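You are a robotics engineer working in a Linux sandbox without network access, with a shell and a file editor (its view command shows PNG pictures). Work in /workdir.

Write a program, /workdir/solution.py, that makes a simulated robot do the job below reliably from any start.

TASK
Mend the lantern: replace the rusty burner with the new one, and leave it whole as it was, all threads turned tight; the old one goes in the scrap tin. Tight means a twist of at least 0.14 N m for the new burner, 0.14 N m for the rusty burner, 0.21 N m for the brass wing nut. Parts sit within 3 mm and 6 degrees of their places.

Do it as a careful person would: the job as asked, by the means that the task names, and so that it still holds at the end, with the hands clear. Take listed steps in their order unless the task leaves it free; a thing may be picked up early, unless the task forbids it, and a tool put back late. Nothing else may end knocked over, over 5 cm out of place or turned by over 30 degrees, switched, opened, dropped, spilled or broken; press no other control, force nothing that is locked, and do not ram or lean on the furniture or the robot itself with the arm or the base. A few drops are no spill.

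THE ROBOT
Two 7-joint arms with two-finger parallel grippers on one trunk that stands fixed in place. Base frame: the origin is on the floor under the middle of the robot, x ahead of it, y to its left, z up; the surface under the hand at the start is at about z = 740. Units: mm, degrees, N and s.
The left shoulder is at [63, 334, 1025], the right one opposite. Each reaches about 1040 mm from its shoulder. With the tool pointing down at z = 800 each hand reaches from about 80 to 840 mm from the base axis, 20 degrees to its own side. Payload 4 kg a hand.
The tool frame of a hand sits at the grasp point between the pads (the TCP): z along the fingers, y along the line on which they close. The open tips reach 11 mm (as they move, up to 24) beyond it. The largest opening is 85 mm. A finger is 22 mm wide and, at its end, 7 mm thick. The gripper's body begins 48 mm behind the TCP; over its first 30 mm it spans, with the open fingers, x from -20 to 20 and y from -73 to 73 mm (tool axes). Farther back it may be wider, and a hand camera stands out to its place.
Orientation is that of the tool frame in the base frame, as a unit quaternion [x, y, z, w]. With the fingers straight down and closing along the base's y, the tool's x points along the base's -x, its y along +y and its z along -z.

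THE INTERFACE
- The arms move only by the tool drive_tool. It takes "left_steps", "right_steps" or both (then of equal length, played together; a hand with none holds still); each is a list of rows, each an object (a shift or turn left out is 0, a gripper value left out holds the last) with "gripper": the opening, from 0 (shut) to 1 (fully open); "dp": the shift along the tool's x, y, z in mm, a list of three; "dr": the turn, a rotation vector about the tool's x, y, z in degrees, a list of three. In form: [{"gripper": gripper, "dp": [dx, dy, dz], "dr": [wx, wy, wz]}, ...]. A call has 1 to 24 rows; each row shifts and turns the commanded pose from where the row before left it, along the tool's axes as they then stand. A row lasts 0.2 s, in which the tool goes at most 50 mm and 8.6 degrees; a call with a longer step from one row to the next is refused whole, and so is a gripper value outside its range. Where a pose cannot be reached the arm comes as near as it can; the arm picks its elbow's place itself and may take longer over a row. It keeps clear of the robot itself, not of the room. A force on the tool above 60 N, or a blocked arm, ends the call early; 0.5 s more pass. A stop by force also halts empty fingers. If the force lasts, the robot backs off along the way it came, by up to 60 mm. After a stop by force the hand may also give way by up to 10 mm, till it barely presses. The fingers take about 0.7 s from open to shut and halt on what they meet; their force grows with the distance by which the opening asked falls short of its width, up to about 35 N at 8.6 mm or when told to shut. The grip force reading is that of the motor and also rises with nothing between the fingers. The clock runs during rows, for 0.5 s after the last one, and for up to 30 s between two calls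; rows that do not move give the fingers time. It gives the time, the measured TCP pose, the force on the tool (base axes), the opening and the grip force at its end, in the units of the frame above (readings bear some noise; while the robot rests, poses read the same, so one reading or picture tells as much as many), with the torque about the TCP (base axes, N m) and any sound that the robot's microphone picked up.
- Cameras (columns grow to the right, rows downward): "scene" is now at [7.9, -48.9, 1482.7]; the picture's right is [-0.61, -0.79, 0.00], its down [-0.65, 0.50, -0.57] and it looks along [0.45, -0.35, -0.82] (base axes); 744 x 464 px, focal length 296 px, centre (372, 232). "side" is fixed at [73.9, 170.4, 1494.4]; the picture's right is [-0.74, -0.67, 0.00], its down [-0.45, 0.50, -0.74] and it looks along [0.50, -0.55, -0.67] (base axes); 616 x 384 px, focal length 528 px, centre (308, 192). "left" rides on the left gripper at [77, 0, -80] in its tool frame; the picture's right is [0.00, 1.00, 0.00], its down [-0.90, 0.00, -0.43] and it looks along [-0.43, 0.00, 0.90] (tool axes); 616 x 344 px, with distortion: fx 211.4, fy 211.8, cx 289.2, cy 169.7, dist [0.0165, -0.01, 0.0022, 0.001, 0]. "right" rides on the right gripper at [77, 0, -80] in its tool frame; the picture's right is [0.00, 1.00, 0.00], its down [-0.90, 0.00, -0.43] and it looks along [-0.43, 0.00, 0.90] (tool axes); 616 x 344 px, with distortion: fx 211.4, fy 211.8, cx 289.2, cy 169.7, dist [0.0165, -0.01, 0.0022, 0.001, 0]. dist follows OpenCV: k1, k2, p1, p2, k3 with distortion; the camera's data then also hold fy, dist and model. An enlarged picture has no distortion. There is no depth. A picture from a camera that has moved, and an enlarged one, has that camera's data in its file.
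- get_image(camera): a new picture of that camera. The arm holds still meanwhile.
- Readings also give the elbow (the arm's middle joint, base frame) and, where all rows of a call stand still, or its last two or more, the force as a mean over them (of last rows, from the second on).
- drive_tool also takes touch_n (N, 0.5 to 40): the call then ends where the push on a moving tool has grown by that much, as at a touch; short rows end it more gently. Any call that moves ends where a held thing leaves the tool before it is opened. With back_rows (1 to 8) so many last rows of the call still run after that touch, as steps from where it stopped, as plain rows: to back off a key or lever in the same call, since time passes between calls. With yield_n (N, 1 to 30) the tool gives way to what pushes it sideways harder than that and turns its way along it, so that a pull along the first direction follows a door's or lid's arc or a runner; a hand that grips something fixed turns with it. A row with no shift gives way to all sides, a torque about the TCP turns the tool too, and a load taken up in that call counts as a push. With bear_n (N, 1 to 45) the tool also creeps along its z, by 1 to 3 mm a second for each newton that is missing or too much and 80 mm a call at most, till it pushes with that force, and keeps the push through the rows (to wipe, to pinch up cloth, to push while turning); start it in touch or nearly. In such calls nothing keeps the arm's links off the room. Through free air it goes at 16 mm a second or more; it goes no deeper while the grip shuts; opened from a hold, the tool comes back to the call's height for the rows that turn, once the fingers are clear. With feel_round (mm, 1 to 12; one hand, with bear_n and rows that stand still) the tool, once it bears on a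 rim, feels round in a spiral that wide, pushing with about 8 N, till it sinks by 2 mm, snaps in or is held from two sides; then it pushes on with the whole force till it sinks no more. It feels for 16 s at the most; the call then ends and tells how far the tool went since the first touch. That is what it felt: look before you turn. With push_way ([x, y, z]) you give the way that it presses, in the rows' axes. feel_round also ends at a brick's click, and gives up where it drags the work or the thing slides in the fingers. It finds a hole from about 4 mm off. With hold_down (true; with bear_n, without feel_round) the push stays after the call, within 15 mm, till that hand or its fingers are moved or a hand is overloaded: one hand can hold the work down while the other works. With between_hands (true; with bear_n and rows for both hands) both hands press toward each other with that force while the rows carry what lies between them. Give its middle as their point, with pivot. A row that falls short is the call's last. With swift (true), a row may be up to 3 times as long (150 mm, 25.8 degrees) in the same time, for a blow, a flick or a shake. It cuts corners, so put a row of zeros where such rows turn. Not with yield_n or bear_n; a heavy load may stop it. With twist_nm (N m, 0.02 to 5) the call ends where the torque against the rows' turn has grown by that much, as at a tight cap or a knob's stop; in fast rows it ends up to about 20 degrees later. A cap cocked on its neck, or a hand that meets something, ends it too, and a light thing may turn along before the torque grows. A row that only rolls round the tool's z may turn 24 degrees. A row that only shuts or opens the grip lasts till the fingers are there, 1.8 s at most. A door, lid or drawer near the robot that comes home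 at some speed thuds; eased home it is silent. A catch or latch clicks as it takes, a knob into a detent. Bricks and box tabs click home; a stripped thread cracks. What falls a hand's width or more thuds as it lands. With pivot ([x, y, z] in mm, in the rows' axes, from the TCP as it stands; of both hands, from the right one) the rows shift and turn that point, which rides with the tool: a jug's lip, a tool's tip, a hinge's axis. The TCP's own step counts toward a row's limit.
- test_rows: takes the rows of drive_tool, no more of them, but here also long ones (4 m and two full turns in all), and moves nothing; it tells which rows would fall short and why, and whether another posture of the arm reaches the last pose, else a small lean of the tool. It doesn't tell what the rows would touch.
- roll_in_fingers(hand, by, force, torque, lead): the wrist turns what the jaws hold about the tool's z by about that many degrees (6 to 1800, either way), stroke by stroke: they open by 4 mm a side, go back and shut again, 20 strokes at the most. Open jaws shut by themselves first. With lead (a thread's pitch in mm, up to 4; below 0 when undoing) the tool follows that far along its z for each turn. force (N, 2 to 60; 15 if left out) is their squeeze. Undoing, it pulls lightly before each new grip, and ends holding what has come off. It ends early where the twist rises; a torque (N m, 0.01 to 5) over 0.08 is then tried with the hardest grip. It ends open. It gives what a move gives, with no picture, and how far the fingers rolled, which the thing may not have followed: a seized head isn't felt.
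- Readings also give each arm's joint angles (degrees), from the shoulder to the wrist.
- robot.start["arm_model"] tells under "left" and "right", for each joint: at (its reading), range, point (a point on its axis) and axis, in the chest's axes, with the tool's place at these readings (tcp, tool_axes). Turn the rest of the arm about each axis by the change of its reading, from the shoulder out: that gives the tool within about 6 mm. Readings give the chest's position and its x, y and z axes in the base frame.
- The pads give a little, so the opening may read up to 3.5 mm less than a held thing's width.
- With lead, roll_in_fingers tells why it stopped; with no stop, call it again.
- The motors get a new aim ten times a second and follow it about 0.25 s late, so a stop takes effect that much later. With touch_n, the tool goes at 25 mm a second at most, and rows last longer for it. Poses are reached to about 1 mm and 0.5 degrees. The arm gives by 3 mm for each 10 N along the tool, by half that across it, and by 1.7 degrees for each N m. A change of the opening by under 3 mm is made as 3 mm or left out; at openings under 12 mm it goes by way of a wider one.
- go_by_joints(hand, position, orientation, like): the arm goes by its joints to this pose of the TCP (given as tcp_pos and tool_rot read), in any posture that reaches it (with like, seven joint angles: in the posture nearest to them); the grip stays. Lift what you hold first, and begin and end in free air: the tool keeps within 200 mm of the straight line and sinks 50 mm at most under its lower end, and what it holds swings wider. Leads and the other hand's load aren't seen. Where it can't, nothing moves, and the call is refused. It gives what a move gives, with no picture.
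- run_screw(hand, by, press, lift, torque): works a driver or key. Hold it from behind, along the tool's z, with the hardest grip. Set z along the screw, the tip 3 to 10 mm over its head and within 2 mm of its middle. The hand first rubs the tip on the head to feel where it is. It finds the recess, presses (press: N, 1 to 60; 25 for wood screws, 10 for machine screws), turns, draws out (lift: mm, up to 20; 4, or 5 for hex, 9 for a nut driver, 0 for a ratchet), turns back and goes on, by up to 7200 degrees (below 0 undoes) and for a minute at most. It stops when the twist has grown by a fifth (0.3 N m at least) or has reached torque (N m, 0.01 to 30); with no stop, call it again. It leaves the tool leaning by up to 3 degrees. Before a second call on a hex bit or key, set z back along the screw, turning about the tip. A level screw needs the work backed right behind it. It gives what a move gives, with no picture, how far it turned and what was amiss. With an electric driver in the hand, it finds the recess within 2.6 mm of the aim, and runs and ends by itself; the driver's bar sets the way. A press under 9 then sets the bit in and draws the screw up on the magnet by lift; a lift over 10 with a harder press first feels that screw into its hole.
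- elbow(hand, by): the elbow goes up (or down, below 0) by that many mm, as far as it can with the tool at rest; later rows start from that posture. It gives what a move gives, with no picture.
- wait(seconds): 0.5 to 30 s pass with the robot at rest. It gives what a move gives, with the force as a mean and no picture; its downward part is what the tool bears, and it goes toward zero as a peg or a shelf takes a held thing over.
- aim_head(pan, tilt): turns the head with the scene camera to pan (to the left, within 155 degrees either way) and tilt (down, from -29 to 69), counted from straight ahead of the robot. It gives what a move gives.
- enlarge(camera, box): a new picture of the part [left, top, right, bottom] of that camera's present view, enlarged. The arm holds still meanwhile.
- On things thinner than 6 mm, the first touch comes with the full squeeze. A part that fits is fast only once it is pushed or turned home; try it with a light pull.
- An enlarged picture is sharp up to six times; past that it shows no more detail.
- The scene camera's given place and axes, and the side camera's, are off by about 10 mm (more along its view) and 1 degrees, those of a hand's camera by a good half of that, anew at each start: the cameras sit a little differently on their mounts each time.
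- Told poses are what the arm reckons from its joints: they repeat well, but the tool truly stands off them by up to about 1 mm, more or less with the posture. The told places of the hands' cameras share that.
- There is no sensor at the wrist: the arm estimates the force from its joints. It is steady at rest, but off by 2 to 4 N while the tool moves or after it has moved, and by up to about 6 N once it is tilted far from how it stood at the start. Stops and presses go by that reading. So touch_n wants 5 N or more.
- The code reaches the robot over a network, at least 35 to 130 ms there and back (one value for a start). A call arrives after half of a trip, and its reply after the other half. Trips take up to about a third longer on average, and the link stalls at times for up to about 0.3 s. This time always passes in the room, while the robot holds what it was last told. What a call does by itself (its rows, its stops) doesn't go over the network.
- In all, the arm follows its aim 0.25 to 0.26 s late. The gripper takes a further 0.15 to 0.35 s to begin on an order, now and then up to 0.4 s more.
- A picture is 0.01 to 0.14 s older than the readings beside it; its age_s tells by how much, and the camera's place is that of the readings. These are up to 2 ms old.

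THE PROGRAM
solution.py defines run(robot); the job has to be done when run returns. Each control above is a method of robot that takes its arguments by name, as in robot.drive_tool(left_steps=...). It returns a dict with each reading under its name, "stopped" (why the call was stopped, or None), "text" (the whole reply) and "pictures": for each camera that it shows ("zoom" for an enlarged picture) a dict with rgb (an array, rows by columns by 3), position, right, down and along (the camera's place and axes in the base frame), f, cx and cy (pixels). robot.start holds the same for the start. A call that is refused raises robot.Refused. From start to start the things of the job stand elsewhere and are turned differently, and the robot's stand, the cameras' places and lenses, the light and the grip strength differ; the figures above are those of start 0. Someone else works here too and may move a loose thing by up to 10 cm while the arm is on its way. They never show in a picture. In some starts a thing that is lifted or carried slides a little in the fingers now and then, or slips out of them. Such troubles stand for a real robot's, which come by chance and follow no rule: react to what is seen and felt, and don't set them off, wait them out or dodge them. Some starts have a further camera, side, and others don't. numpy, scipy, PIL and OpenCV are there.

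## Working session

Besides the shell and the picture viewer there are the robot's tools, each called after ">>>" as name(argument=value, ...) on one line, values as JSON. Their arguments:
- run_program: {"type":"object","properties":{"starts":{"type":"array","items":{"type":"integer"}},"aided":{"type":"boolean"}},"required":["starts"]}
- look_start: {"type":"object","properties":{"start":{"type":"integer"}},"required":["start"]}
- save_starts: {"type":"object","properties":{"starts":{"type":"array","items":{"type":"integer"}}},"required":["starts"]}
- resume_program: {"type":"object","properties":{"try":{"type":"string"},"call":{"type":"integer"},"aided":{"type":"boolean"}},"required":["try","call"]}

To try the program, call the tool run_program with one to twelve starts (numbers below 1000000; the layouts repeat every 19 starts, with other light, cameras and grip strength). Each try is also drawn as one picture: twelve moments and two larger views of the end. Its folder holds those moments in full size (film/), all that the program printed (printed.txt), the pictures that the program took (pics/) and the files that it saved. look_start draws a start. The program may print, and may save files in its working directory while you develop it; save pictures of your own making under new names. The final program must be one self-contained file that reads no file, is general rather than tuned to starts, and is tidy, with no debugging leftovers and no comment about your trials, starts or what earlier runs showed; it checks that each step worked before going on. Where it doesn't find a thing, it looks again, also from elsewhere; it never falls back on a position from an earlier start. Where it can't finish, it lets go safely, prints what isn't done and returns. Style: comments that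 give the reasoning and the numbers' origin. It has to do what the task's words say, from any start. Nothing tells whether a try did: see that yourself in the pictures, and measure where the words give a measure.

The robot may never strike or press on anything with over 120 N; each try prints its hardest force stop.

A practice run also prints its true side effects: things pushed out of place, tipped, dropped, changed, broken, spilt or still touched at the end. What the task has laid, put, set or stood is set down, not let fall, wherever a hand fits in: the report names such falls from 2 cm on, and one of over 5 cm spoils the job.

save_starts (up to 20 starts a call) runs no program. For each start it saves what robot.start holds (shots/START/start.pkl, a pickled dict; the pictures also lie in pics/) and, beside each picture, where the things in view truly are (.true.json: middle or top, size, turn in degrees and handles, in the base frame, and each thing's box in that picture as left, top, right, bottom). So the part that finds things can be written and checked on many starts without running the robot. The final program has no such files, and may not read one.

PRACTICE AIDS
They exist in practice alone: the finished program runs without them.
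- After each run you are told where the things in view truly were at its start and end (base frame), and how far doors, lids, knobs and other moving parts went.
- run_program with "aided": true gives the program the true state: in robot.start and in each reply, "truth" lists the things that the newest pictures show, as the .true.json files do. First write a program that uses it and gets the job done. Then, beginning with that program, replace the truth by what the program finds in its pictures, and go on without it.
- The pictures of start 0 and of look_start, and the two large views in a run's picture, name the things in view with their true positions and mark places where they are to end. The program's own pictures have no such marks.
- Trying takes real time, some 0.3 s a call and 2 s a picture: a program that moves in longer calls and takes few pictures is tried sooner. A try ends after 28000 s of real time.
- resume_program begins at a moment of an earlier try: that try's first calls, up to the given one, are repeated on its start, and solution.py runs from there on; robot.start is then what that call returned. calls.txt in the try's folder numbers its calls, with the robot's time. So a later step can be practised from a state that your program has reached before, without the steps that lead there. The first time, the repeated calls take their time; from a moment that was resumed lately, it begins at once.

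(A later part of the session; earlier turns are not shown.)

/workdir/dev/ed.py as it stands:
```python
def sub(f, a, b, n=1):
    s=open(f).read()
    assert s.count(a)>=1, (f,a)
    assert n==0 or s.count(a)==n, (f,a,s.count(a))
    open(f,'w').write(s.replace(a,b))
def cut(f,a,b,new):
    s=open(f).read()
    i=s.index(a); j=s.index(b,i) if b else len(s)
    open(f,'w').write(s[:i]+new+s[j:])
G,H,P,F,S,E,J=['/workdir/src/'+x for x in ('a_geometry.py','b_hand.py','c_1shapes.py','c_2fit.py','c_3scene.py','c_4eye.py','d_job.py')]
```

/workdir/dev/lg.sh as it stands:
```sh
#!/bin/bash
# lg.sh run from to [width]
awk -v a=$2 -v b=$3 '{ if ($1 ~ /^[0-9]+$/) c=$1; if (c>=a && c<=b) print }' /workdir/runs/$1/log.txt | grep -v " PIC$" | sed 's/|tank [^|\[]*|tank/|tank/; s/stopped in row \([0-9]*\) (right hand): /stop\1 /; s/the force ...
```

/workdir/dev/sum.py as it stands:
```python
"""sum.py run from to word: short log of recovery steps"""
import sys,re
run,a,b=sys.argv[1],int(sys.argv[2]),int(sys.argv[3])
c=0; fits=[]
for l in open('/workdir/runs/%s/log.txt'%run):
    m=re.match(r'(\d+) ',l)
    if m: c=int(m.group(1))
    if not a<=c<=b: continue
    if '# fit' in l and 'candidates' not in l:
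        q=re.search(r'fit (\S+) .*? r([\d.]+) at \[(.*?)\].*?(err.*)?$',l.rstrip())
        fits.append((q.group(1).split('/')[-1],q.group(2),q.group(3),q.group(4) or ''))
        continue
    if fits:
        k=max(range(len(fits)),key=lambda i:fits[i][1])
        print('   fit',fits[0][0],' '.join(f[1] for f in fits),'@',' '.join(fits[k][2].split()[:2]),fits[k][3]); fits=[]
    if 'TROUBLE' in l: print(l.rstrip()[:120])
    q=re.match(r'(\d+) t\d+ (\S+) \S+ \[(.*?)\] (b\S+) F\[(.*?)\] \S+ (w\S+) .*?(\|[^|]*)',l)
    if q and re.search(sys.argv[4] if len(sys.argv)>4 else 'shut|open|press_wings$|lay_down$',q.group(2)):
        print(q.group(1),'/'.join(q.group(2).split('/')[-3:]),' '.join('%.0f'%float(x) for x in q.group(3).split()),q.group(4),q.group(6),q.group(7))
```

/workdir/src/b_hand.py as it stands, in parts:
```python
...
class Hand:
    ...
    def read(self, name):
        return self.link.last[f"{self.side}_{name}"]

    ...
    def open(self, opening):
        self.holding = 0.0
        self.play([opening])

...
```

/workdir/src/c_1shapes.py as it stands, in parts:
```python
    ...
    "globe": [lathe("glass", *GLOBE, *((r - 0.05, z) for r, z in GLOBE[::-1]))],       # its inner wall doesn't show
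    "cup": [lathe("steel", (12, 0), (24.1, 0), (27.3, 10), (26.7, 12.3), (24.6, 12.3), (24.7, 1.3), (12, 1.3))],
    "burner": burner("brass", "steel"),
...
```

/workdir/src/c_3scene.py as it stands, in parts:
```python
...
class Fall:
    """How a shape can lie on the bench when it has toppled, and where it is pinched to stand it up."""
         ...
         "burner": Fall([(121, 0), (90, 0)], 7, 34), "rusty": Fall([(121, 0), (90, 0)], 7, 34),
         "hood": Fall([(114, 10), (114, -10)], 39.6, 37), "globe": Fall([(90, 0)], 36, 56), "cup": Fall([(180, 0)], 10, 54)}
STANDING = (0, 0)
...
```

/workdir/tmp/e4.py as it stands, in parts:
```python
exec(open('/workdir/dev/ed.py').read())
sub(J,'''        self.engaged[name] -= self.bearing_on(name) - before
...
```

```bash
cd /workdir; cat > tmp/e5.py <<'E'
exec(open('/workdir/dev/ed.py').read())
sub(P,'(12, 0), (24.1, 0), (27.3, 10), (26.7, 12.3), (24.6, 12.3), (24.7, 1.3), (12, 1.3)','(12, 0), (26.6, 0), (27, 9), (27.4, 12), (24.6, 12), (24.5, 1.8), (12, 1.8)')
sub(S,'"cup": Fall([(180, 0)], 10, 54)','"cup": Fall([(180, 0), (93, 0)], 6, 54)')
E
python tmp/e5.py; INJ=0.001 SEED=2 W="{'near':40,'nut':0.4}" python dev/mk.py real
```

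```text
(no output)
```

>>> run_program(starts=[65,66,67,68,69,70,71,72], aided=true)

```text
start 65: the program ran to its end; ended at 1172 s after 563 calls; force stops 0; side effects: none; picture: runs/054_start65/film.png
truly, at the start (base frame, mm): lantern tank middle [516.0, -273.0, 820.0], turned -72.0 degrees; globe cup middle [516.0, -273.0, 805.0], turned -72.0 degrees; glass globe middle [516.0, -273.0, 842.0], turned -72.0 degrees; lantern hood middle [516.0, -273.0, 913.0], turned -72.0 degrees; new burner middle [676.0, -110.0, 759.0], turned 75.0 degrees; brass wing nut middle [497.0, -216.0, 896.0], turned -72.0 degrees; brass wing nut middle [535.0, -330.0, 896.0], turned -72.0 degrees; rusty burner middle [516.0, -273.0, 802.0], turned -72.0 degrees; scrap tin top [625.0, -450.0, 744.0], turned -90.0 degrees
truly, at the end (base frame, mm): lantern tank middle [516.0, -272.0, 820.0], turned -72.0 degrees; globe cup middle [517.0, -272.0, 805.0], turned -150.0 degrees; glass globe middle [517.0, -273.0, 842.0], turned -72.0 degrees; lantern hood middle [516.0, -273.0, 913.0], turned -72.0 degrees; new burner middle [516.0, -272.0, 802.0], turned -83.0 degrees; brass wing nut middle [498.0, -215.0, 896.0], turned 37.0 degrees; brass wing nut middle [535.0, -329.0, 896.0], turned 1.0 degrees; rusty burner middle [626.0, -450.0, 763.0], turned 152.0 degrees; scrap tin top [625.0, -450.0, 744.0], turned -90.0 degrees; fork bracket middle [560.0, 292.0, 802.0], turned -90.0 degrees; scrap tin middle [625.0, -450.0, 757.0], turned -90.0 degrees; fork bracket middle [635.0, 293.0, 802.0], turned -90.0 degrees
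DROP 104 near nut park/set_down/_drop 370 -110 765
! 104 the part slipped out of the fingers
DROP 166 far nut park/set_down/travel/_drop 483 -255 880
! 166 the part slipped out of the fingers
DROP 301 new refit/put_on/travel/_drop 515 -238 829
! 301 the part slipped out of the fingers
DROP 367 cup refit/put_on/travel/_drop 504 -257 857
! 367 the part slipped out of the fingers
The lantern is whole again with the new burner in it, and the rusty one is in the scrap tin.

start 66: the program ran to its end; ended at 1515 s after 787 calls; force stops 0; side effects: none; picture: runs/054_start66/film.png
truly, at the start (base frame, mm): lantern tank middle [641.0, -156.0, 820.0], turned -130.0 degrees; globe cup middle [641.0, -156.0, 805.0], turned -130.0 degrees; glass globe middle [641.0, -156.0, 842.0], turned -130.0 degrees; lantern hood middle [641.0, -156.0, 913.0], turned -130.0 degrees; new burner middle [500.0, 49.0, 759.0], turned -82.0 degrees; brass wing nut middle [680.0, -111.0, 896.0], turned -130.0 degrees; brass wing nut middle [602.0, -202.0, 896.0], turned -130.0 degrees; rusty burner middle [641.0, -156.0, 802.0], turned -130.0 degrees; scrap tin top [575.0, -400.0, 744.0], turned -90.0 degrees; scrap tin middle [575.0, -400.0, 757.0], turned -90.0 degrees
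truly, at the end (base frame, mm): lantern tank middle [543.0, -148.0, 820.0], turned 163.0 degrees; globe cup middle [543.0, -148.0, 805.0], turned 163.0 degrees; glass globe middle [543.0, -148.0, 842.0], turned 163.0 degrees; lantern hood middle [542.0, -148.0, 913.0], turned -17.0 degrees; new burner middle [543.0, -148.0, 802.0], turned 148.0 degrees; brass wing nut middle [483.0, -572.0, 750.0], turned -123.0 degrees; brass wing nut middle [486.0, -131.0, 896.0], turned 92.0 degrees; rusty burner middle [575.0, -399.0, 763.0], turned -26.0 degrees; scrap tin top [575.0, -400.0, 744.0], turned -90.0 degrees; scrap tin middle [575.0, -400.0, 757.0], turned -90.0 degrees; lantern leaflet middle [787.0, -512.0, 873.0], turned -95.0 degrees; fork bracket middle [510.0, 342.0, 802.0], turned -90.0 degrees; fork bracket middle [585.0, 342.0, 802.0], turned -90.0 degrees
DROP 146 far nut park/set_down/travel/_drop 554 -210 921
! 146 the part slipped out of the fingers
! 194 the far wing nut has rolled on
DROP 267 hood park/set_down/travel/_drop 509 -251 866
! 267 the part slipped out of the fingers
DROP 343 hood park/set_down/_drop 400 -620 795
! 343 the part slipped out of the fingers
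DROP 567 near nut refit/put_on/travel/_drop 485 -129 942
! 567 the part slipped out of the fingers
DROP 584 near nut refit/put_on/travel/_drop 484 -129 953
! 584 the part slipped out of the fingers
DROP 655 far nut refit/put_on/travel/_drop 549 -217 900
! 655 the part slipped out of the fingers
! 733 the right hand does not get to its place
! 744 the right hand does not get to its place
! 755 the right hand does not get to its place
! 766 the right hand does not get to its place
! 778 the right hand does not get to its place
Stopped: the right hand does not get to its place. Not done: fit the far wing nut; put the lantern back.

start 67: the program ran to its end; ended at 1557 s after 878 calls; force stops 1, the hardest at 64 N; side effects: pressed on fan with the arm or base; picture: runs/054_start67/film.png
truly, at the start (base frame, mm): lantern tank middle [723.0, -153.0, 820.0], turned -12.0 degrees; globe cup middle [723.0, -153.0, 805.0], turned -12.0 degrees; glass globe middle [723.0, -153.0, 842.0], turned -12.0 degrees; lantern hood middle [723.0, -153.0, 913.0], turned -12.0 degrees; new burner middle [681.0, 55.0, 759.0], turned 151.0 degrees; brass wing nut middle [665.0, -141.0, 896.0], turned -12.0 degrees; brass wing nut middle [782.0, -165.0, 896.0], turned -12.0 degrees; rusty burner middle [723.0, -153.0, 802.0], turned -12.0 degrees; scrap tin top [675.0, -400.0, 744.0], turned -90.0 degrees
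truly, at the end (base frame, mm): lantern tank middle [527.0, -141.0, 827.0], turned -10.0 degrees; globe cup middle [526.0, -142.0, 813.0], turned -5.0 degrees; glass globe middle [530.0, -144.0, 849.0], turned -10.0 degrees; lantern hood middle [505.0, -73.0, 890.0], turned 58.0 degrees; new burner middle [525.0, -141.0, 809.0], turned 169.0 degrees; brass wing nut middle [464.0, -129.0, 747.0], turned 69.0 degrees; brass wing nut middle [360.0, -210.0, 750.0], turned -15.0 degrees; rusty burner middle [675.0, -398.0, 763.0], turned 153.0 degrees; scrap tin top [675.0, -400.0, 744.0], turned -90.0 degrees; fork bracket middle [610.0, 342.0, 802.0], turned -90.0 degrees; scrap tin middle [675.0, -400.0, 757.0], turned -90.0 degrees; fork bracket middle [685.0, 343.0, 802.0], turned -90.0 degrees
! 164 the hand was stopped on its way
! 165 the hand was stopped on its way
! 172 the hood does not come to rest
! 173 the hand was stopped on its way
DROP 217 globe park/set_down/travel/_drop 532 -166 898
! 217 the part slipped out of the fingers
DROP 307 new refit/put_on/travel/_drop 529 -191 887
! 307 the part slipped out of the fingers
DROP 329 new refit/put_on/travel/_drop 533 -182 829
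! 329 the part slipped out of the fingers
DROP 546 near nut refit/put_on/travel/_drop 444 -100 930
! 546 the part slipped out of the fingers
! 577 the hand was stopped on its way
! 624 the hand was stopped on its way
! 686 the hand was stopped on its way
! 793 no grip on the lying near wing nut
! 826 the part slipped out of the fingers
! 877 the near wing nut is not to be found
Stopped: the near wing nut is not to be found. Not done: fit the near wing nut; fit the far wing nut; put the lantern back.

start 68: the program ran to its end; ended at 1653 s after 837 calls; force stops 0; side effects: none; picture: runs/054_start68/film.png
truly, at the start (base frame, mm): lantern tank middle [478.0, -89.0, 820.0], turned -84.0 degrees; globe cup middle [478.0, -89.0, 805.0], turned -84.0 degrees; glass globe middle [478.0, -89.0, 842.0], turned -84.0 degrees; lantern hood middle [478.0, -89.0, 913.0], turned -84.0 degrees; new burner middle [511.0, 48.0, 759.0], turned -74.0 degrees; brass wing nut middle [472.0, -30.0, 896.0], turned -84.0 degrees; brass wing nut middle [485.0, -149.0, 896.0], turned -84.0 degrees; rusty burner middle [478.0, -89.0, 802.0], turned -84.0 degrees; scrap tin top [662.0, -250.0, 744.0], turned 30.0 degrees; fork bracket middle [510.0, 342.0, 802.0], turned -90.0 degrees; scrap tin middle [662.0, -250.0, 757.0], turned 30.0 degrees; fork bracket middle [585.0, 342.0, 802.0], turned -90.0 degrees
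truly, at the end (base frame, mm): lantern tank middle [478.0, -90.0, 820.0], turned -83.0 degrees; globe cup middle [478.0, -89.0, 805.0], turned -14.0 degrees; glass globe middle [477.0, -89.0, 842.0], turned -86.0 degrees; lantern hood middle [478.0, -90.0, 913.0], turned 97.0 degrees; new burner middle [478.0, -90.0, 802.0], turned 81.0 degrees; brass wing nut middle [470.0, -31.0, 896.0], turned 27.0 degrees; brass wing nut middle [485.0, -150.0, 896.0], turned 40.0 degrees; rusty burner middle [663.0, -250.0, 763.0], turned -125.0 degrees; scrap tin top [662.0, -250.0, 744.0], turned 30.0 degrees; fork bracket middle [510.0, 342.0, 802.0], turned -90.0 degrees; fork bracket middle [585.0, 342.0, 802.0], turned -90.0 degrees; scrap tin middle [662.0, -250.0, 757.0], turned 30.0 degrees
DROP 36 new park/set_down/travel/_drop 375 -28 880
! 36 the part slipped out of the fingers
DROP 119 near nut park/set_down/travel/_drop 472 -116 947
! 119 the part slipped out of the fingers
DROP 136 near nut park/set_down/travel/_drop 438 -111 937
! 136 the part slipped out of the fingers
! 196 the part slipped out of the fingers
! 218 the part slipped out of the fingers
! 355 the part slipped out of the fingers
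DROP 405 cup park/set_down/travel/_drop 490 -227 838
! 405 the part slipped out of the fingers
DROP 468 rusty scrap/travel/_drop 540 -165 876
! 468 the part slipped out of the fingers
DROP 559 cup refit/put_on/travel/_drop 440 -347 780
! 559 the part slipped out of the fingers
DROP 616 hood refit/put_on/travel/_drop 499 -252 842
! 616 the part slipped out of the fingers
DROP 673 hood refit/put_on/_drop 537 -132 948
! 673 the part slipped out of the fingers
! 815 the part slipped out of the fingers
The lantern is whole again with the new burner in it, and the rusty one is in the scrap tin.

start 69: the program ran to its end; ended at 1276 s after 616 calls; force stops 0; side effects: none; picture: runs/054_start69/film.png
truly, at the start (base frame, mm): lantern tank middle [494.0, -187.0, 820.0], turned -93.0 degrees; globe cup middle [494.0, -187.0, 805.0], turned -93.0 degrees; glass globe middle [494.0, -187.0, 842.0], turned -93.0 degrees; lantern hood middle [494.0, -187.0, 913.0], turned -93.0 degrees; new burner middle [751.0, 56.0, 759.0], turned 134.0 degrees; brass wing nut middle [498.0, -127.0, 896.0], turned -93.0 degrees; brass wing nut middle [491.0, -247.0, 896.0], turned -93.0 degrees; rusty burner middle [494.0, -187.0, 802.0], turned -93.0 degrees; scrap tin top [575.0, -400.0, 744.0], turned -90.0 degrees; scrap tin middle [575.0, -400.0, 757.0], turned -90.0 degrees
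truly, at the end (base frame, mm): lantern tank middle [495.0, -186.0, 820.0], turned -94.0 degrees; globe cup middle [494.0, -186.0, 805.0], turned -124.0 degrees; glass globe middle [495.0, -186.0, 842.0], turned -93.0 degrees; lantern hood middle [494.0, -187.0, 913.0], turned -93.0 degrees; new burner middle [495.0, -186.0, 802.0], turned -133.0 degrees; brass wing nut middle [498.0, -126.0, 896.0], turned -150.0 degrees; brass wing nut middle [491.0, -246.0, 896.0], turned 4.0 degrees; rusty burner middle [576.0, -400.0, 763.0], turned 152.0 degrees; scrap tin top [575.0, -400.0, 744.0], turned -90.0 degrees; fork bracket middle [510.0, 342.0, 802.0], turned -90.0 degrees; scrap tin middle [575.0, -400.0, 757.0], turned -90.0 degrees; fork bracket middle [585.0, 342.0, 802.0], turned -90.0 degrees; lantern leaflet middle [858.0, -316.0, 873.0], turned -83.0 degrees
DROP 103 near nut take_off/unscrew/_drop 484 -125 939
! 103 the part slipped out of the fingers
! 402 the near wing nut is held askew
DROP 424 near nut refit/put_on/travel/_drop 427 -119 889
! 424 the part slipped out of the fingers
! 491 the near wing nut is held askew
The lantern is whole again with the new burner in it, and the rusty one is in the scrap tin.

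start 70: the program ran to its end; ended at 1311 s after 652 calls; force stops 0; side effects: none; picture: runs/054_start70/film.png
truly, at the start (base frame, mm): lantern tank middle [481.0, -70.0, 820.0], turned -165.0 degrees; globe cup middle [481.0, -70.0, 805.0], turned -165.0 degrees; glass globe middle [481.0, -70.0, 842.0], turned -165.0 degrees; lantern hood middle [481.0, -70.0, 913.0], turned -165.0 degrees; new burner middle [612.0, -110.0, 759.0], turned -58.0 degrees; brass wing nut middle [539.0, -55.0, 896.0], turned -165.0 degrees; brass wing nut middle [423.0, -85.0, 896.0], turned -165.0 degrees; rusty burner middle [481.0, -70.0, 802.0], turned -165.0 degrees; scrap tin top [604.0, -287.0, 744.0], turned -18.0 degrees; scrap tin middle [604.0, -287.0, 757.0], turned -18.0 degrees; fork bracket middle [510.0, 342.0, 802.0], turned -90.0 degrees; fork bracket middle [585.0, 342.0, 802.0], turned -90.0 degrees
truly, at the end (base frame, mm): lantern tank middle [480.0, -70.0, 820.0], turned -165.0 degrees; globe cup middle [480.0, -70.0, 805.0], turned -164.0 degrees; glass globe middle [480.0, -70.0, 842.0], turned -159.0 degrees; lantern hood middle [481.0, -70.0, 913.0], turned -165.0 degrees; new burner middle [480.0, -70.0, 802.0], turned -108.0 degrees; brass wing nut middle [538.0, -55.0, 896.0], turned -57.0 degrees; brass wing nut middle [423.0, -86.0, 896.0], turned 142.0 degrees; rusty burner middle [605.0, -286.0, 763.0], turned -29.0 degrees; scrap tin top [604.0, -287.0, 744.0], turned -18.0 degrees; fork bracket middle [510.0, 342.0, 802.0], turned -90.0 degrees; fork bracket middle [585.0, 342.0, 802.0], turned -90.0 degrees; scrap tin middle [604.0, -287.0, 757.0], turned -18.0 degrees
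DROP 36 new park/set_down/travel/_drop 559 -163 805
! 36 the part slipped out of the fingers
! 51 the part slipped out of the fingers
DROP 132 near nut park/set_down/travel/_drop 410 -89 918
! 132 the part slipped out of the fingers
DROP 318 globe take_off/shed_cup/_drop 524 -119 868
! 318 the part slipped out of the fingers
DROP 333 globe take_off/shed_cup/_drop 521 -121 864
! 333 the part slipped out of the fingers
The lantern is whole again with the new burner in it, and the rusty one is in the scrap tin.

start 71: the program ran to its end; ended at 1657 s after 841 calls; force stops 0; side effects: none; picture: runs/054_start71/film.png
truly, at the start (base frame, mm): lantern tank middle [612.0, -139.0, 820.0], turned -47.0 degrees; globe cup middle [612.0, -139.0, 805.0], turned -47.0 degrees; glass globe middle [612.0, -139.0, 842.0], turned -47.0 degrees; lantern hood middle [612.0, -139.0, 913.0], turned -47.0 degrees; new burner middle [497.0, 25.0, 759.0], turned -131.0 degrees; brass wing nut middle [570.0, -95.0, 896.0], turned -47.0 degrees; brass wing nut middle [653.0, -182.0, 896.0], turned -47.0 degrees; rusty burner middle [612.0, -139.0, 802.0], turned -47.0 degrees; scrap tin top [575.0, -400.0, 744.0], turned -90.0 degrees; fork bracket middle [510.0, 342.0, 802.0], turned -90.0 degrees; fork bracket middle [585.0, 342.0, 802.0], turned -90.0 degrees
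truly, at the end (base frame, mm): lantern tank middle [612.0, -139.0, 820.0], turned -46.0 degrees; globe cup middle [612.0, -138.0, 805.0], turned -1.0 degrees; glass globe middle [612.0, -138.0, 842.0], turned 161.0 degrees; lantern hood middle [612.0, -140.0, 913.0], turned -46.0 degrees; new burner middle [612.0, -139.0, 802.0], turned 71.0 degrees; brass wing nut middle [570.0, -96.0, 896.0], turned 61.0 degrees; brass wing nut middle [654.0, -182.0, 896.0], turned -115.0 degrees; rusty burner middle [570.0, -395.0, 763.0], turned 154.0 degrees; scrap tin top [570.0, -395.0, 744.0], turned -89.0 degrees; fork bracket middle [510.0, 342.0, 802.0], turned -90.0 degrees; fork bracket middle [585.0, 342.0, 802.0], turned -90.0 degrees; scrap tin middle [570.0, -395.0, 757.0], turned -89.0 degrees; lantern leaflet middle [791.0, -476.0, 873.0], turned -92.0 degrees
DROP 160 hood take_off/_drop 543 -142 948
! 160 the part slipped out of the fingers
DROP 192 globe take_off/shed_cup/_drop 539 -146 869
! 192 the part slipped out of the fingers
DROP 209 globe park/set_down/travel/_drop 496 -258 849
! 209 the part slipped out of the fingers
DROP 428 cup refit/put_on/travel/_drop 511 -245 831
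! 428 the part slipped out of the fingers
DROP 528 near nut refit/put_on/_drop 486 -130 934
! 528 the part slipped out of the fingers
DROP 600 far nut refit/put_on/travel/_drop 528 -242 880
! 600 the part slipped out of the fingers
! 617 the far wing nut has rolled on
! 638 the far wing nut has rolled on
! 659 the far wing nut has rolled on
The lantern is whole again with the new burner in it, and the rusty one is in the scrap tin.

start 72: the program ran to its end; ended at 703 s after 298 calls; force stops 0; side effects: none; picture: runs/054_start72/film.png
truly, at the start (base frame, mm): lantern tank middle [546.0, -242.0, 820.0], turned -14.0 degrees; globe cup middle [546.0, -242.0, 805.0], turned -14.0 degrees; glass globe middle [546.0, -242.0, 842.0], turned -14.0 degrees; lantern hood middle [546.0, -242.0, 913.0], turned -14.0 degrees; new burner middle [585.0, -15.0, 759.0], turned 102.0 degrees; brass wing nut middle [488.0, -227.0, 896.0], turned -14.0 degrees; brass wing nut middle [604.0, -257.0, 896.0], turned -14.0 degrees; rusty burner middle [546.0, -242.0, 802.0], turned -14.0 degrees; scrap tin top [625.0, -500.0, 744.0], turned -90.0 degrees; scrap tin middle [625.0, -500.0, 757.0], turned -90.0 degrees
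truly, at the end (base frame, mm): lantern tank middle [540.0, -141.0, 820.0], turned -15.0 degrees; globe cup middle [540.0, -141.0, 805.0], turned -15.0 degrees; glass globe middle [540.0, -141.0, 842.0], turned -15.0 degrees; lantern hood middle [540.0, -141.0, 913.0], turned -15.0 degrees; new burner middle [390.0, -300.0, 759.0], turned 102.0 degrees; brass wing nut middle [370.0, -110.0, 750.0], turned -45.0 degrees; brass wing nut middle [629.0, -330.0, 750.0], turned -90.0 degrees; rusty burner middle [540.0, -141.0, 802.0], turned -15.0 degrees; scrap tin top [625.0, -500.0, 744.0], turned -90.0 degrees; scrap tin middle [625.0, -500.0, 757.0], turned -90.0 degrees; fork bracket middle [560.0, 242.0, 802.0], turned -90.0 degrees; lantern leaflet middle [869.0, -502.0, 873.0], turned -89.0 degrees; fork bracket middle [635.0, 243.0, 802.0], turned -90.0 degrees
DROP 145 far nut park/set_down/travel/_drop 547 -216 880
! 145 the part slipped out of the fingers
! 296 the far wing nut can't be stood up
Stopped: the far wing nut can't be stood up. Not done: take the far wing nut off; take the hood off; take the globe off; take the globe cup off; put the rusty burner in the scrap tin; fit the new burner; fit the globe cup; fit the globe; fit the hood; fit the near wing nut; fit the far wing nut; put the lantern back.
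```

```bash
cd /workdir; dev/lg.sh 054_start67 158 176 250 | grep -v "# fit" | sed 's/|tank.*t[0-9]* \[/ [/; s/Tz[-0-9.]* //' | cut -c1-230; echo; dev/lg.sh 054_start66 722 735 170 | grep -v "# fit" | cut -c1-150
```

```text
159 t393 take_off/close_on R1 [542.8 -141.7 979.4] b-15 F[1 0 1] w55.0 J-18,10,73,-44 e-292,1380 L32 |hood 543 -143 913 y-15 t0 |tank 542 -143 820 y-15 t0 
160 t396 take_off/close_on R11 [542.3 -142.6 924.8] b-15 F[-1 2 -0] w55.0 J-17,11,64,-45 e-288,1369 L32 |hood 543 -143 913 y-15 t0 |tank 542 -143 820 y-15 t0 
161 t398 take_off/close_on/shut R1 [542.6 -142.1 925.8] b-15 F[-0 -0 2] w36.7 J-17,11,65,-45 e-288,1369 L32 |hood 542 -142 913 y-16 t0 |tank 542 -143 820 y-15 t0 
162 t400 take_off R8 [542.5 -142.5 953.4] b-15 F[-0 0 -1] w36.7 J-17,10,69,-44 e-290,1375 L32 |hood 543 -143 940 y-16 t0 |tank 542 -143 820 y-15 t0 
163 t402 park/set_down/travel R9 [508.5 -262.7 843.1] b-15 F[0 0 -1] w36.7 J-16,13,46,-35 e-344,1371 L32 |hood 508 -263 830 y-15 t0 |tank 542 -143 820 y-15 t0 
164 t406 park/set_down/travel R16 [405.9 -615.6 808.4] b-15 F[0 1 -0] w36.7 J-17,17,40,10 e-535,1357 L-2 |hood 405 -616 796 y-15 t0  ['the right upper arm leant on something, up to 59 N', 'hardest press of base, trun
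   # TROUBLE park/set_down/travel: ('the hand was stopped on its way',)
165 t408 park/set_down/travel R1 [405.0 -616.8 807.6] b-14 F[-1 -1 0] w36.7 J-17,17,39,11 e-536,1357 L-3 |hood 404 -617 795 y-14 t0  ['the right upper arm leant on something, up to 70 N', 'hardest press of base, trun
   # TROUBLE park/set_down/travel: ('the hand was stopped on its way',)
166 t408 park/set_down/travel R1 [401.8 -619.7 806.2] b-14 F[-0 1 -0] w36.7 J-17,17,39,11 e-537,1358 L-3 |hood 401 -620 793 y-15 t1  ['the right upper arm leant on something, up to 71 N', 'hardest press of base, trunk
167 t409 set_down/travel/arrive R1 [402.6 -618.6 806.2] b-14 F[-1 1 -0] w36.7 J-17,17,39,11 e-536,1357 L-3 |hood 402 -619 793 y-14 t1  ['the right upper arm leant on something, up to 71 N', 'hardest press of base, tru
168 t410 set_down/travel/arrive R1 [401.4 -618.8 806.5] b-15 F[0 1 -0] w36.7 J-17,16,39,11 e-537,1358 L-3 |hood 401 -619 794 y-15 t0  ['the right upper arm leant on something, up to 68 N', 'hardest press of base, tru
170 t411 put_down/park/set_down R4 [402.8 -617.9 806.9] b-15 F[2 1 1] w36.7 J-17,16,39,11 e-536,1358 L-3 |hood 402 -618 794 y-15 t0  ['the right upper arm leant on something, up to 70 N', 'hardest press of base, trun
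171 t413 put_down/park/set_down R12 [403.7 -619.3 806.1] b-15 F[-0 1 -1] w36.7 J-17,17,38,10 e-535,1357 L-3 |hood 403 -620 793 y-15 t1  ['the right upper arm leant on something, up to 71 N', 'hardest press of base, t
172 t414 put_down/park/set_down R2 [403.7 -619.7 809.6] b-14 F[1 1 -1] w36.7 J-17,16,39,11 e-534,1359 L-3 |hood 403 -620 797 y-15 t1  ['the right upper arm leant on something, up to 30 N', 'hardest press of base, tru
   # TROUBLE put_down/park/set_down: ('the hood does not come to rest',)
173 t415 park/set_down/travel R4 [412.2 -616.7 808.7] b-15 F[0 2 -1] w36.7 J-17,16,40,10 e-533,1357 L-3 |hood 412 -617 796 y-15 t1  ['the right upper arm leant on something, up to 33 N', 'hardest press of base, trunk
   # TROUBLE park/set_down/travel: ('the hand was stopped on its way',)
174 t417 park/set_down/travel R4 [481.8 -573.0 806.7] b-15 F[0 1 -0] w36.7 J-16,15,42,2 e-511,1343 L-3 |hood 481 -574 794 y-15 t1  ['hardest press of base, trunk or arm so far: 71 N', 'stops so far: 6']
175 t418 set_down/travel/arrive R1 [480.4 -570.4 806.7] b-15 F[0 1 0] w36.7 J-16,15,44,2 e-512,1341 L-3 |hood 480 -571 794 y-15 t0  ['hardest press of base, trunk or arm so far: 71 N', 'stops so far: 6']

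723 t1414 go_over/keep_hold/hold_down L6 [531.8 -90.5 809.6] b100 F[2 -1 -2] Tz-0.23 w0.0 J-8,-106,46,-19 e246,1258 L-2 |burner 542 -147 802 y148 t0 |
724 t1417 go_over/keep_hold/hold_down L9 [532.7 -90.0 799.1] b100 F[0 -2 -1] Tz0.02 w0.0 J-8,-107,46,-18 e245,1250 L-1 |burner 542 -147 802 y148 t0 |t
725 t1418 go_over/keep_hold/hold_down L5 [533.6 -91.1 798.6] b99 F[-8 8 32] Tz-0.09 w0.0 J-8,-108,48,-15 e247,1241 L32 |burner 543 -148 802 y148 t0 |t
726 t1419 go_over/keep_hold/hold_down L3 [533.4 -90.9 798.4] b98 F[-1 2 31] Tz-0.07 w0.0 J-8,-109,49,-14 e248,1240 L31 |burner 543 -148 802 y148 t0 |t
727 t1421 go_over/keep_hold/hold_down L3 [533.4 -90.8 798.3] b98 F[-1 -1 32] Tz0.13 w0.0 J-8,-109,50,-14 e249,1238 L32 |burner 543 -148 802 y148 t0 |t
729 t1423 pick_up/lift_elbow Relbow [598.8 -163.9 940.9] b-17 F[-0 2 -1] Tz-0.17 w23.1 J-23,-164,-72,135 e-310,1342 L32 |hood 542 -148 913 y-17 t0 |ta
730 t1427 pick_up/travel R15 [510.6 -472.7 940.0] b38 F[-2 1 -3] Tz-0.17 w31.2 J-118,-100,-117,175 e-661,1099 L32 |burner 575 -399 763 y-26 t0 |tank 5
731 t1428 pick_up/travel/arrive R12 [508.5 -474.6 933.4] b39 F[-2 1 1] Tz-0.09 w31.2 J-117,-100,-117,176 e-664,1094 L32 |burner 575 -399 763 y-26 t0 |
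732 t1428 pick_up/travel/arrive R12 [505.9 -477.2 926.9] b39 F[-2 1 -0] Tz-0.15 w31.2 J-118,-99,-118,175 e-667,1085 L31 |burner 575 -399 763 y-26 t0 |
733 t1429 pick_up/travel/arrive R12 [504.0 -479.3 921.1] b39 F[-2 2 -1] Tz-0.17 w31.2 J-118,-98,-117,176 e-670,1081 L31 |burner 575 -399 763 y-26 t0 |
   # TROUBLE pick_up/travel/arrive: ('the right hand does not get to its place',)
734 t1430 recover/let_go/open R1 [503.5 -479.2 921.5] b39 F[-2 2 -1] Tz-0.08 w31.2 J-118,-98,-117,176 e-670,1081 L32 |burner 575 -399 763 y-26 t0 |tan
735 t1431 recover/clear_of R3 [501.8 -477.3 948.3] b39 F[-1 2 -2] Tz-0.33 w31.2 J-119,-101,-118,175 e-666,1103 L32 |burner 575 -399 763 y-26 t0 |tank 
```

```bash
cd /workdir; python dev/sum.py 054_start72 145 296 | cut -c1-130 | head -48; python dev/sum.py 054_start67 546 700 'shut$|open$' | cut -c1-130 | head -30
```

```text
   # TROUBLE park/set_down/travel: ('the part slipped out of the fingers',)
146 recover/let_go/open 548 -216 881 b96 w22.8 |globe 540 -141 842 y-15 t0 
   fit at_rest 0.23 0.56 0.23 0.21 0.20 @ 557.2 -334.6 err 1.2 0.4 h1.8 (t180 z740)
   fit turn_over 0.48 @ 557.1 -334.5 err 1.1 0.5 h0.0 (t180 z740)
164 tend/turn_over/shut 557 -335 764 b-5 w30.4 |nut 556 -335 750 y-95 t180 
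167 tend/turn_over/lay_down 630 -330 764 b-1 w30.4 |nut 629 -331 750 y-90 t180 
168 lay_down/let_go/open 630 -330 764 b-1 w46.4 |nut 629 -331 750 y-90 t180 
   fit at_rest 0.26 0.47 0.25 0.22 0.19 @ 630.4 -330.5 err 1.4 0.5 h-9.8 (t180 z740)
   fit turn_over 0.42 @ 630.2 -330.6 err 1.2 0.4 h-7.9 (t180 z740)
190 tend/turn_over/shut 631 -332 764 b-8 w30.8 |nut 629 -332 750 y-90 t180 
193 tend/turn_over/lay_down 630 -329 764 b150 w30.8 |nut 630 -330 750 y68 t180 
194 lay_down/let_go/open 630 -329 764 b150 w47.2 |nut 630 -330 750 y68 t180 
   fit at_rest 0.23 0.54 0.23 0.18 0.22 @ 631.6 -329.6 err 1.6 0.4 h-4.8 (t180 z740)
   fit turn_over 0.47 @ 631.4 -329.6 err 1.4 0.4 h-1.3 (t180 z740)
203 tend/turn_over/shut 632 -330 764 b-23 w30.8 |nut 631 -330 750 y67 t180 
206 tend/turn_over/lay_down 630 -330 764 b150 w30.8 |nut 630 -331 750 y-120 t180 
207 lay_down/let_go/open 630 -330 764 b150 w47.2 |nut 630 -331 750 y-120 t180 
   fit at_rest 0.23 0.64 0.22 0.17 0.20 @ 630.7 -330.2 err 0.7 0.8 h-0.1 (t180 z740)
   fit turn_over 0.45 @ 629.9 -330.0 err -0.1 1.0 h-0.1 (t180 z740)
216 tend/turn_over/shut 629 -330 764 b150 w30.4 |nut 629 -330 750 y-120 t179 
219 tend/turn_over/lay_down 631 -330 764 b-0 w30.4 |nut 631 -330 750 y90 t180 
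220 lay_down/let_go/open 630 -330 764 b-0 w46.4 |nut 629 -331 750 y90 t180 
   fit at_rest 0.27 0.45 0.25 0.20 0.23 @ 630.6 -330.3 err 1.6 0.7 h9.8 (t180 z740)
   fit turn_over 0.46 @ 630.4 -330.8 err 1.4 0.2 h5.2 (t180 z740)
241 tend/turn_over/shut 630 -330 765 b-145 w13.2 |nut 624 -335 750 y54 t178 
244 tend/turn_over/lay_down 630 -330 764 b30 w13.2 |nut 635 -327 750 y-132 t178 
245 lay_down/let_go/open 630 -330 764 b30 w29.6 |nut 635 -327 750 y-132 t180 
   fit at_rest 0.26 0.64 0.22 0.19 0.21 @ 635.7 -326.4 err 0.7 0.6 h0.6 (t180 z740)
   fit turn_over 0.44 @ 634.6 -326.3 err -0.4 0.7 h0.2 (t180 z740)
254 tend/turn_over/shut 634 -326 764 b138 w30.4 |nut 634 -327 750 y-132 t180 
257 tend/turn_over/lay_down 630 -330 764 b-0 w30.4 |nut 629 -330 750 y90 t180 
258 lay_down/let_go/open 630 -330 764 b-0 w46.4 |nut 629 -330 750 y90 t180 
   fit at_rest 0.23 0.44 0.22 0.20 0.18 @ 630.3 -329.8 err 1.3 0.2 h10.0 (t180 z740)
   fit turn_over 0.42 @ 630.1 -330.2 err 1.1 -0.2 h9.9 (t180 z740)
279 tend/turn_over/shut 630 -330 765 b-140 w13.2 |nut 632 -327 750 y58 t179 
282 tend/turn_over/lay_down 630 -331 764 b30 w13.2 |nut 626 -333 750 y-132 t179 
283 lay_down/let_go/open 630 -331 764 b30 w29.6 |nut 626 -333 750 y-132 t180 
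   fit at_rest 0.26 0.64 0.22 0.22 0.21 @ 626.8 -332.9 err 0.8 0.1 h0.6 (t180 z740)
   fit turn_over 0.48 @ 627.0 -333.2 err 1.0 -0.2 h0.2 (t180 z740)
292 tend/turn_over/shut 627 -333 764 b-42 w30.4 |nut 626 -333 750 y-132 t180 
295 tend/turn_over/lay_down 630 -330 764 b-0 w30.4 |nut 629 -330 750 y-90 t180 
296 lay_down/let_go/open 630 -330 764 b-0 w46.4 |nut 629 -330 750 y-90 t180 
   # TROUBLE recover/search: ("the far wing nut can't be stood up",)
   # TROUBLE refit/put_on/travel: ('the part slipped out of the fingers',)
547 recover/let_go/open 444 -100 931 b75 w22.6 |hood 543 -146 913 y-18 t0 
   fit on_lantern 0.15 @ 486.3 -124.8 err 8.3 -19.8 h29.0 (t170 z739)
   fit at_rest 0.26 0.41 0.29 0.28 0.28 @ 479.4 -105.1 err 1.4 -0.1 h16.2 (t170 z739)
   # TROUBLE tend/turn_over/travel: ('the hand was stopped on its way',)
   fit at_rest 0.34 0.19 0.27 0.27 0.32 @ 489.3 -111.5 err 9.3 -4.5 h-66.9 (t153 z738)
612 tend/fetch/shut 467 -97 786 b-45 w0.0 |nut 480 -107 749 y55 t148 
613 tend/fetch/open 467 -97 786 b-45 w56.6 |nut 480 -107 749 y55 t148 
   # TROUBLE sightings/look_round/travel: ('the hand was stopped on its way',)
625 recover/let_go/open 457 -402 1104 b74 w85.0 |globe 556 -130 842 y-17 t0 
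658 tend/fetch/shut 468 -97 786 b-45 w0.0 |nut 477 -108 746 y52 t117 
659 tend/fetch/open 468 -97 786 b-45 w56.6 |nut 477 -108 746 y52 t117 
   # TROUBLE sightings/look_round/travel: ('the hand was stopped on its way',)
687 recover/let_go/open 457 -405 1105 b48 w85.0 |globe 556 -130 842 y-17 t0 
```

```bash
cd /workdir && wc -l src/*.py && cat dev/mk.py && cat dev/ed.py && cat dev/lg.sh
```

```text
  113 src/a_geometry.py
  187 src/b_hand.py
   82 src/c_1shapes.py
  172 src/c_2fit.py
  183 src/c_3scene.py
  253 src/c_4eye.py
  835 src/d_job.py
 1825 total
"""mk.py real|final [try call codefile]"""
import sys,pickle,base64,zlib,glob
mode=sys.argv[1]
R=lambda f:open('/workdir/'+f).read()
s=''.join(open(f).read() for f in sorted(glob.glob('/workdir/src/*.py')))
if len(sys.argv)>2:
    shots=[d for d in pickle.load(open('/workdir/'+sys.argv[2]+'/shots.pkl','rb')) if d['call']<=int(sys.argv[3])]
    d=shots[-1]; st={k:d.get(k) for k in ('at','fitted','load','in_hand','hold','mount','more')}
    st['more']['eye.clear']=st['more']['eye.clear'].round().astype('int16')
    s+='''

import pickle, base64, zlib
def run(robot):
    st = pickle.loads(zlib.decompress(base64.b64decode(%r)))
    lens = dict(st['more'].pop('eye.lens'), rgb=np.zeros(st['more'].pop('size'), np.uint8))
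    robot.start.setdefault('pictures', {})['right'] = lens
    self = Job(robot)
    self.at, self.fitted, self.load, self.in_hand, self.hold = st['at'], st['fitted'], st['load'], st['in_hand'], st['hold']
    self.eye.mount = st['mount']
    for k, v in st['more'].items(): setattr(self.eye if k.startswith('eye.') else self, k.split('.')[-1], v)
    self.right.holding = self.right.width * (self.load is not None)
    _count[0] = %d
    hand = self.right
''' % (base64.b64encode(zlib.compress(pickle.dumps(st))).decode(),int(sys.argv[3]))+''.join('    '+l+'\n' for l in open(sys.argv[4]).read().split('\n'))
import os
if mode!='final': s+='\n\nINJECT, SEED, WEIGHT = %s, %s, %s\n'%(os.environ.get('INJ',0),os.environ.get('SEED',0),os.environ.get('W','{}'))+R('dev/log.py')
open('/workdir/solution.py','w').write(s)
compile(s,'solution.py','exec')
def sub(f, a, b, n=1):
    s=open(f).read()
    assert s.count(a)>=1, (f,a)
    assert n==0 or s.count(a)==n, (f,a,s.count(a))
    open(f,'w').write(s.replace(a,b))
def cut(f,a,b,new):
    s=open(f).read()
    i=s.index(a); j=s.index(b,i) if b else len(s)
    open(f,'w').write(s[:i]+new+s[j:])
G,H,P,F,S,E,J=['/workdir/src/'+x for x in ('a_geometry.py','b_hand.py','c_1shapes.py','c_2fit.py','c_3scene.py','c_4eye.py','d_job.py')]
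#!/bin/bash
# lg.sh run from to [width]
awk -v a=$2 -v b=$3 '{ if ($1 ~ /^[0-9]+$/) c=$1; if (c>=a && c<=b) print }' /workdir/runs/$1/log.txt | grep -v " PIC$" | sed 's/|tank [^|\[]*|tank/|tank/; s/stopped in row \([0-9]*\) (right hand): /stop\1 /; s/the force on the tool changed by as much as was asked.*/touch/' | cut -c1-${4:-190}
```

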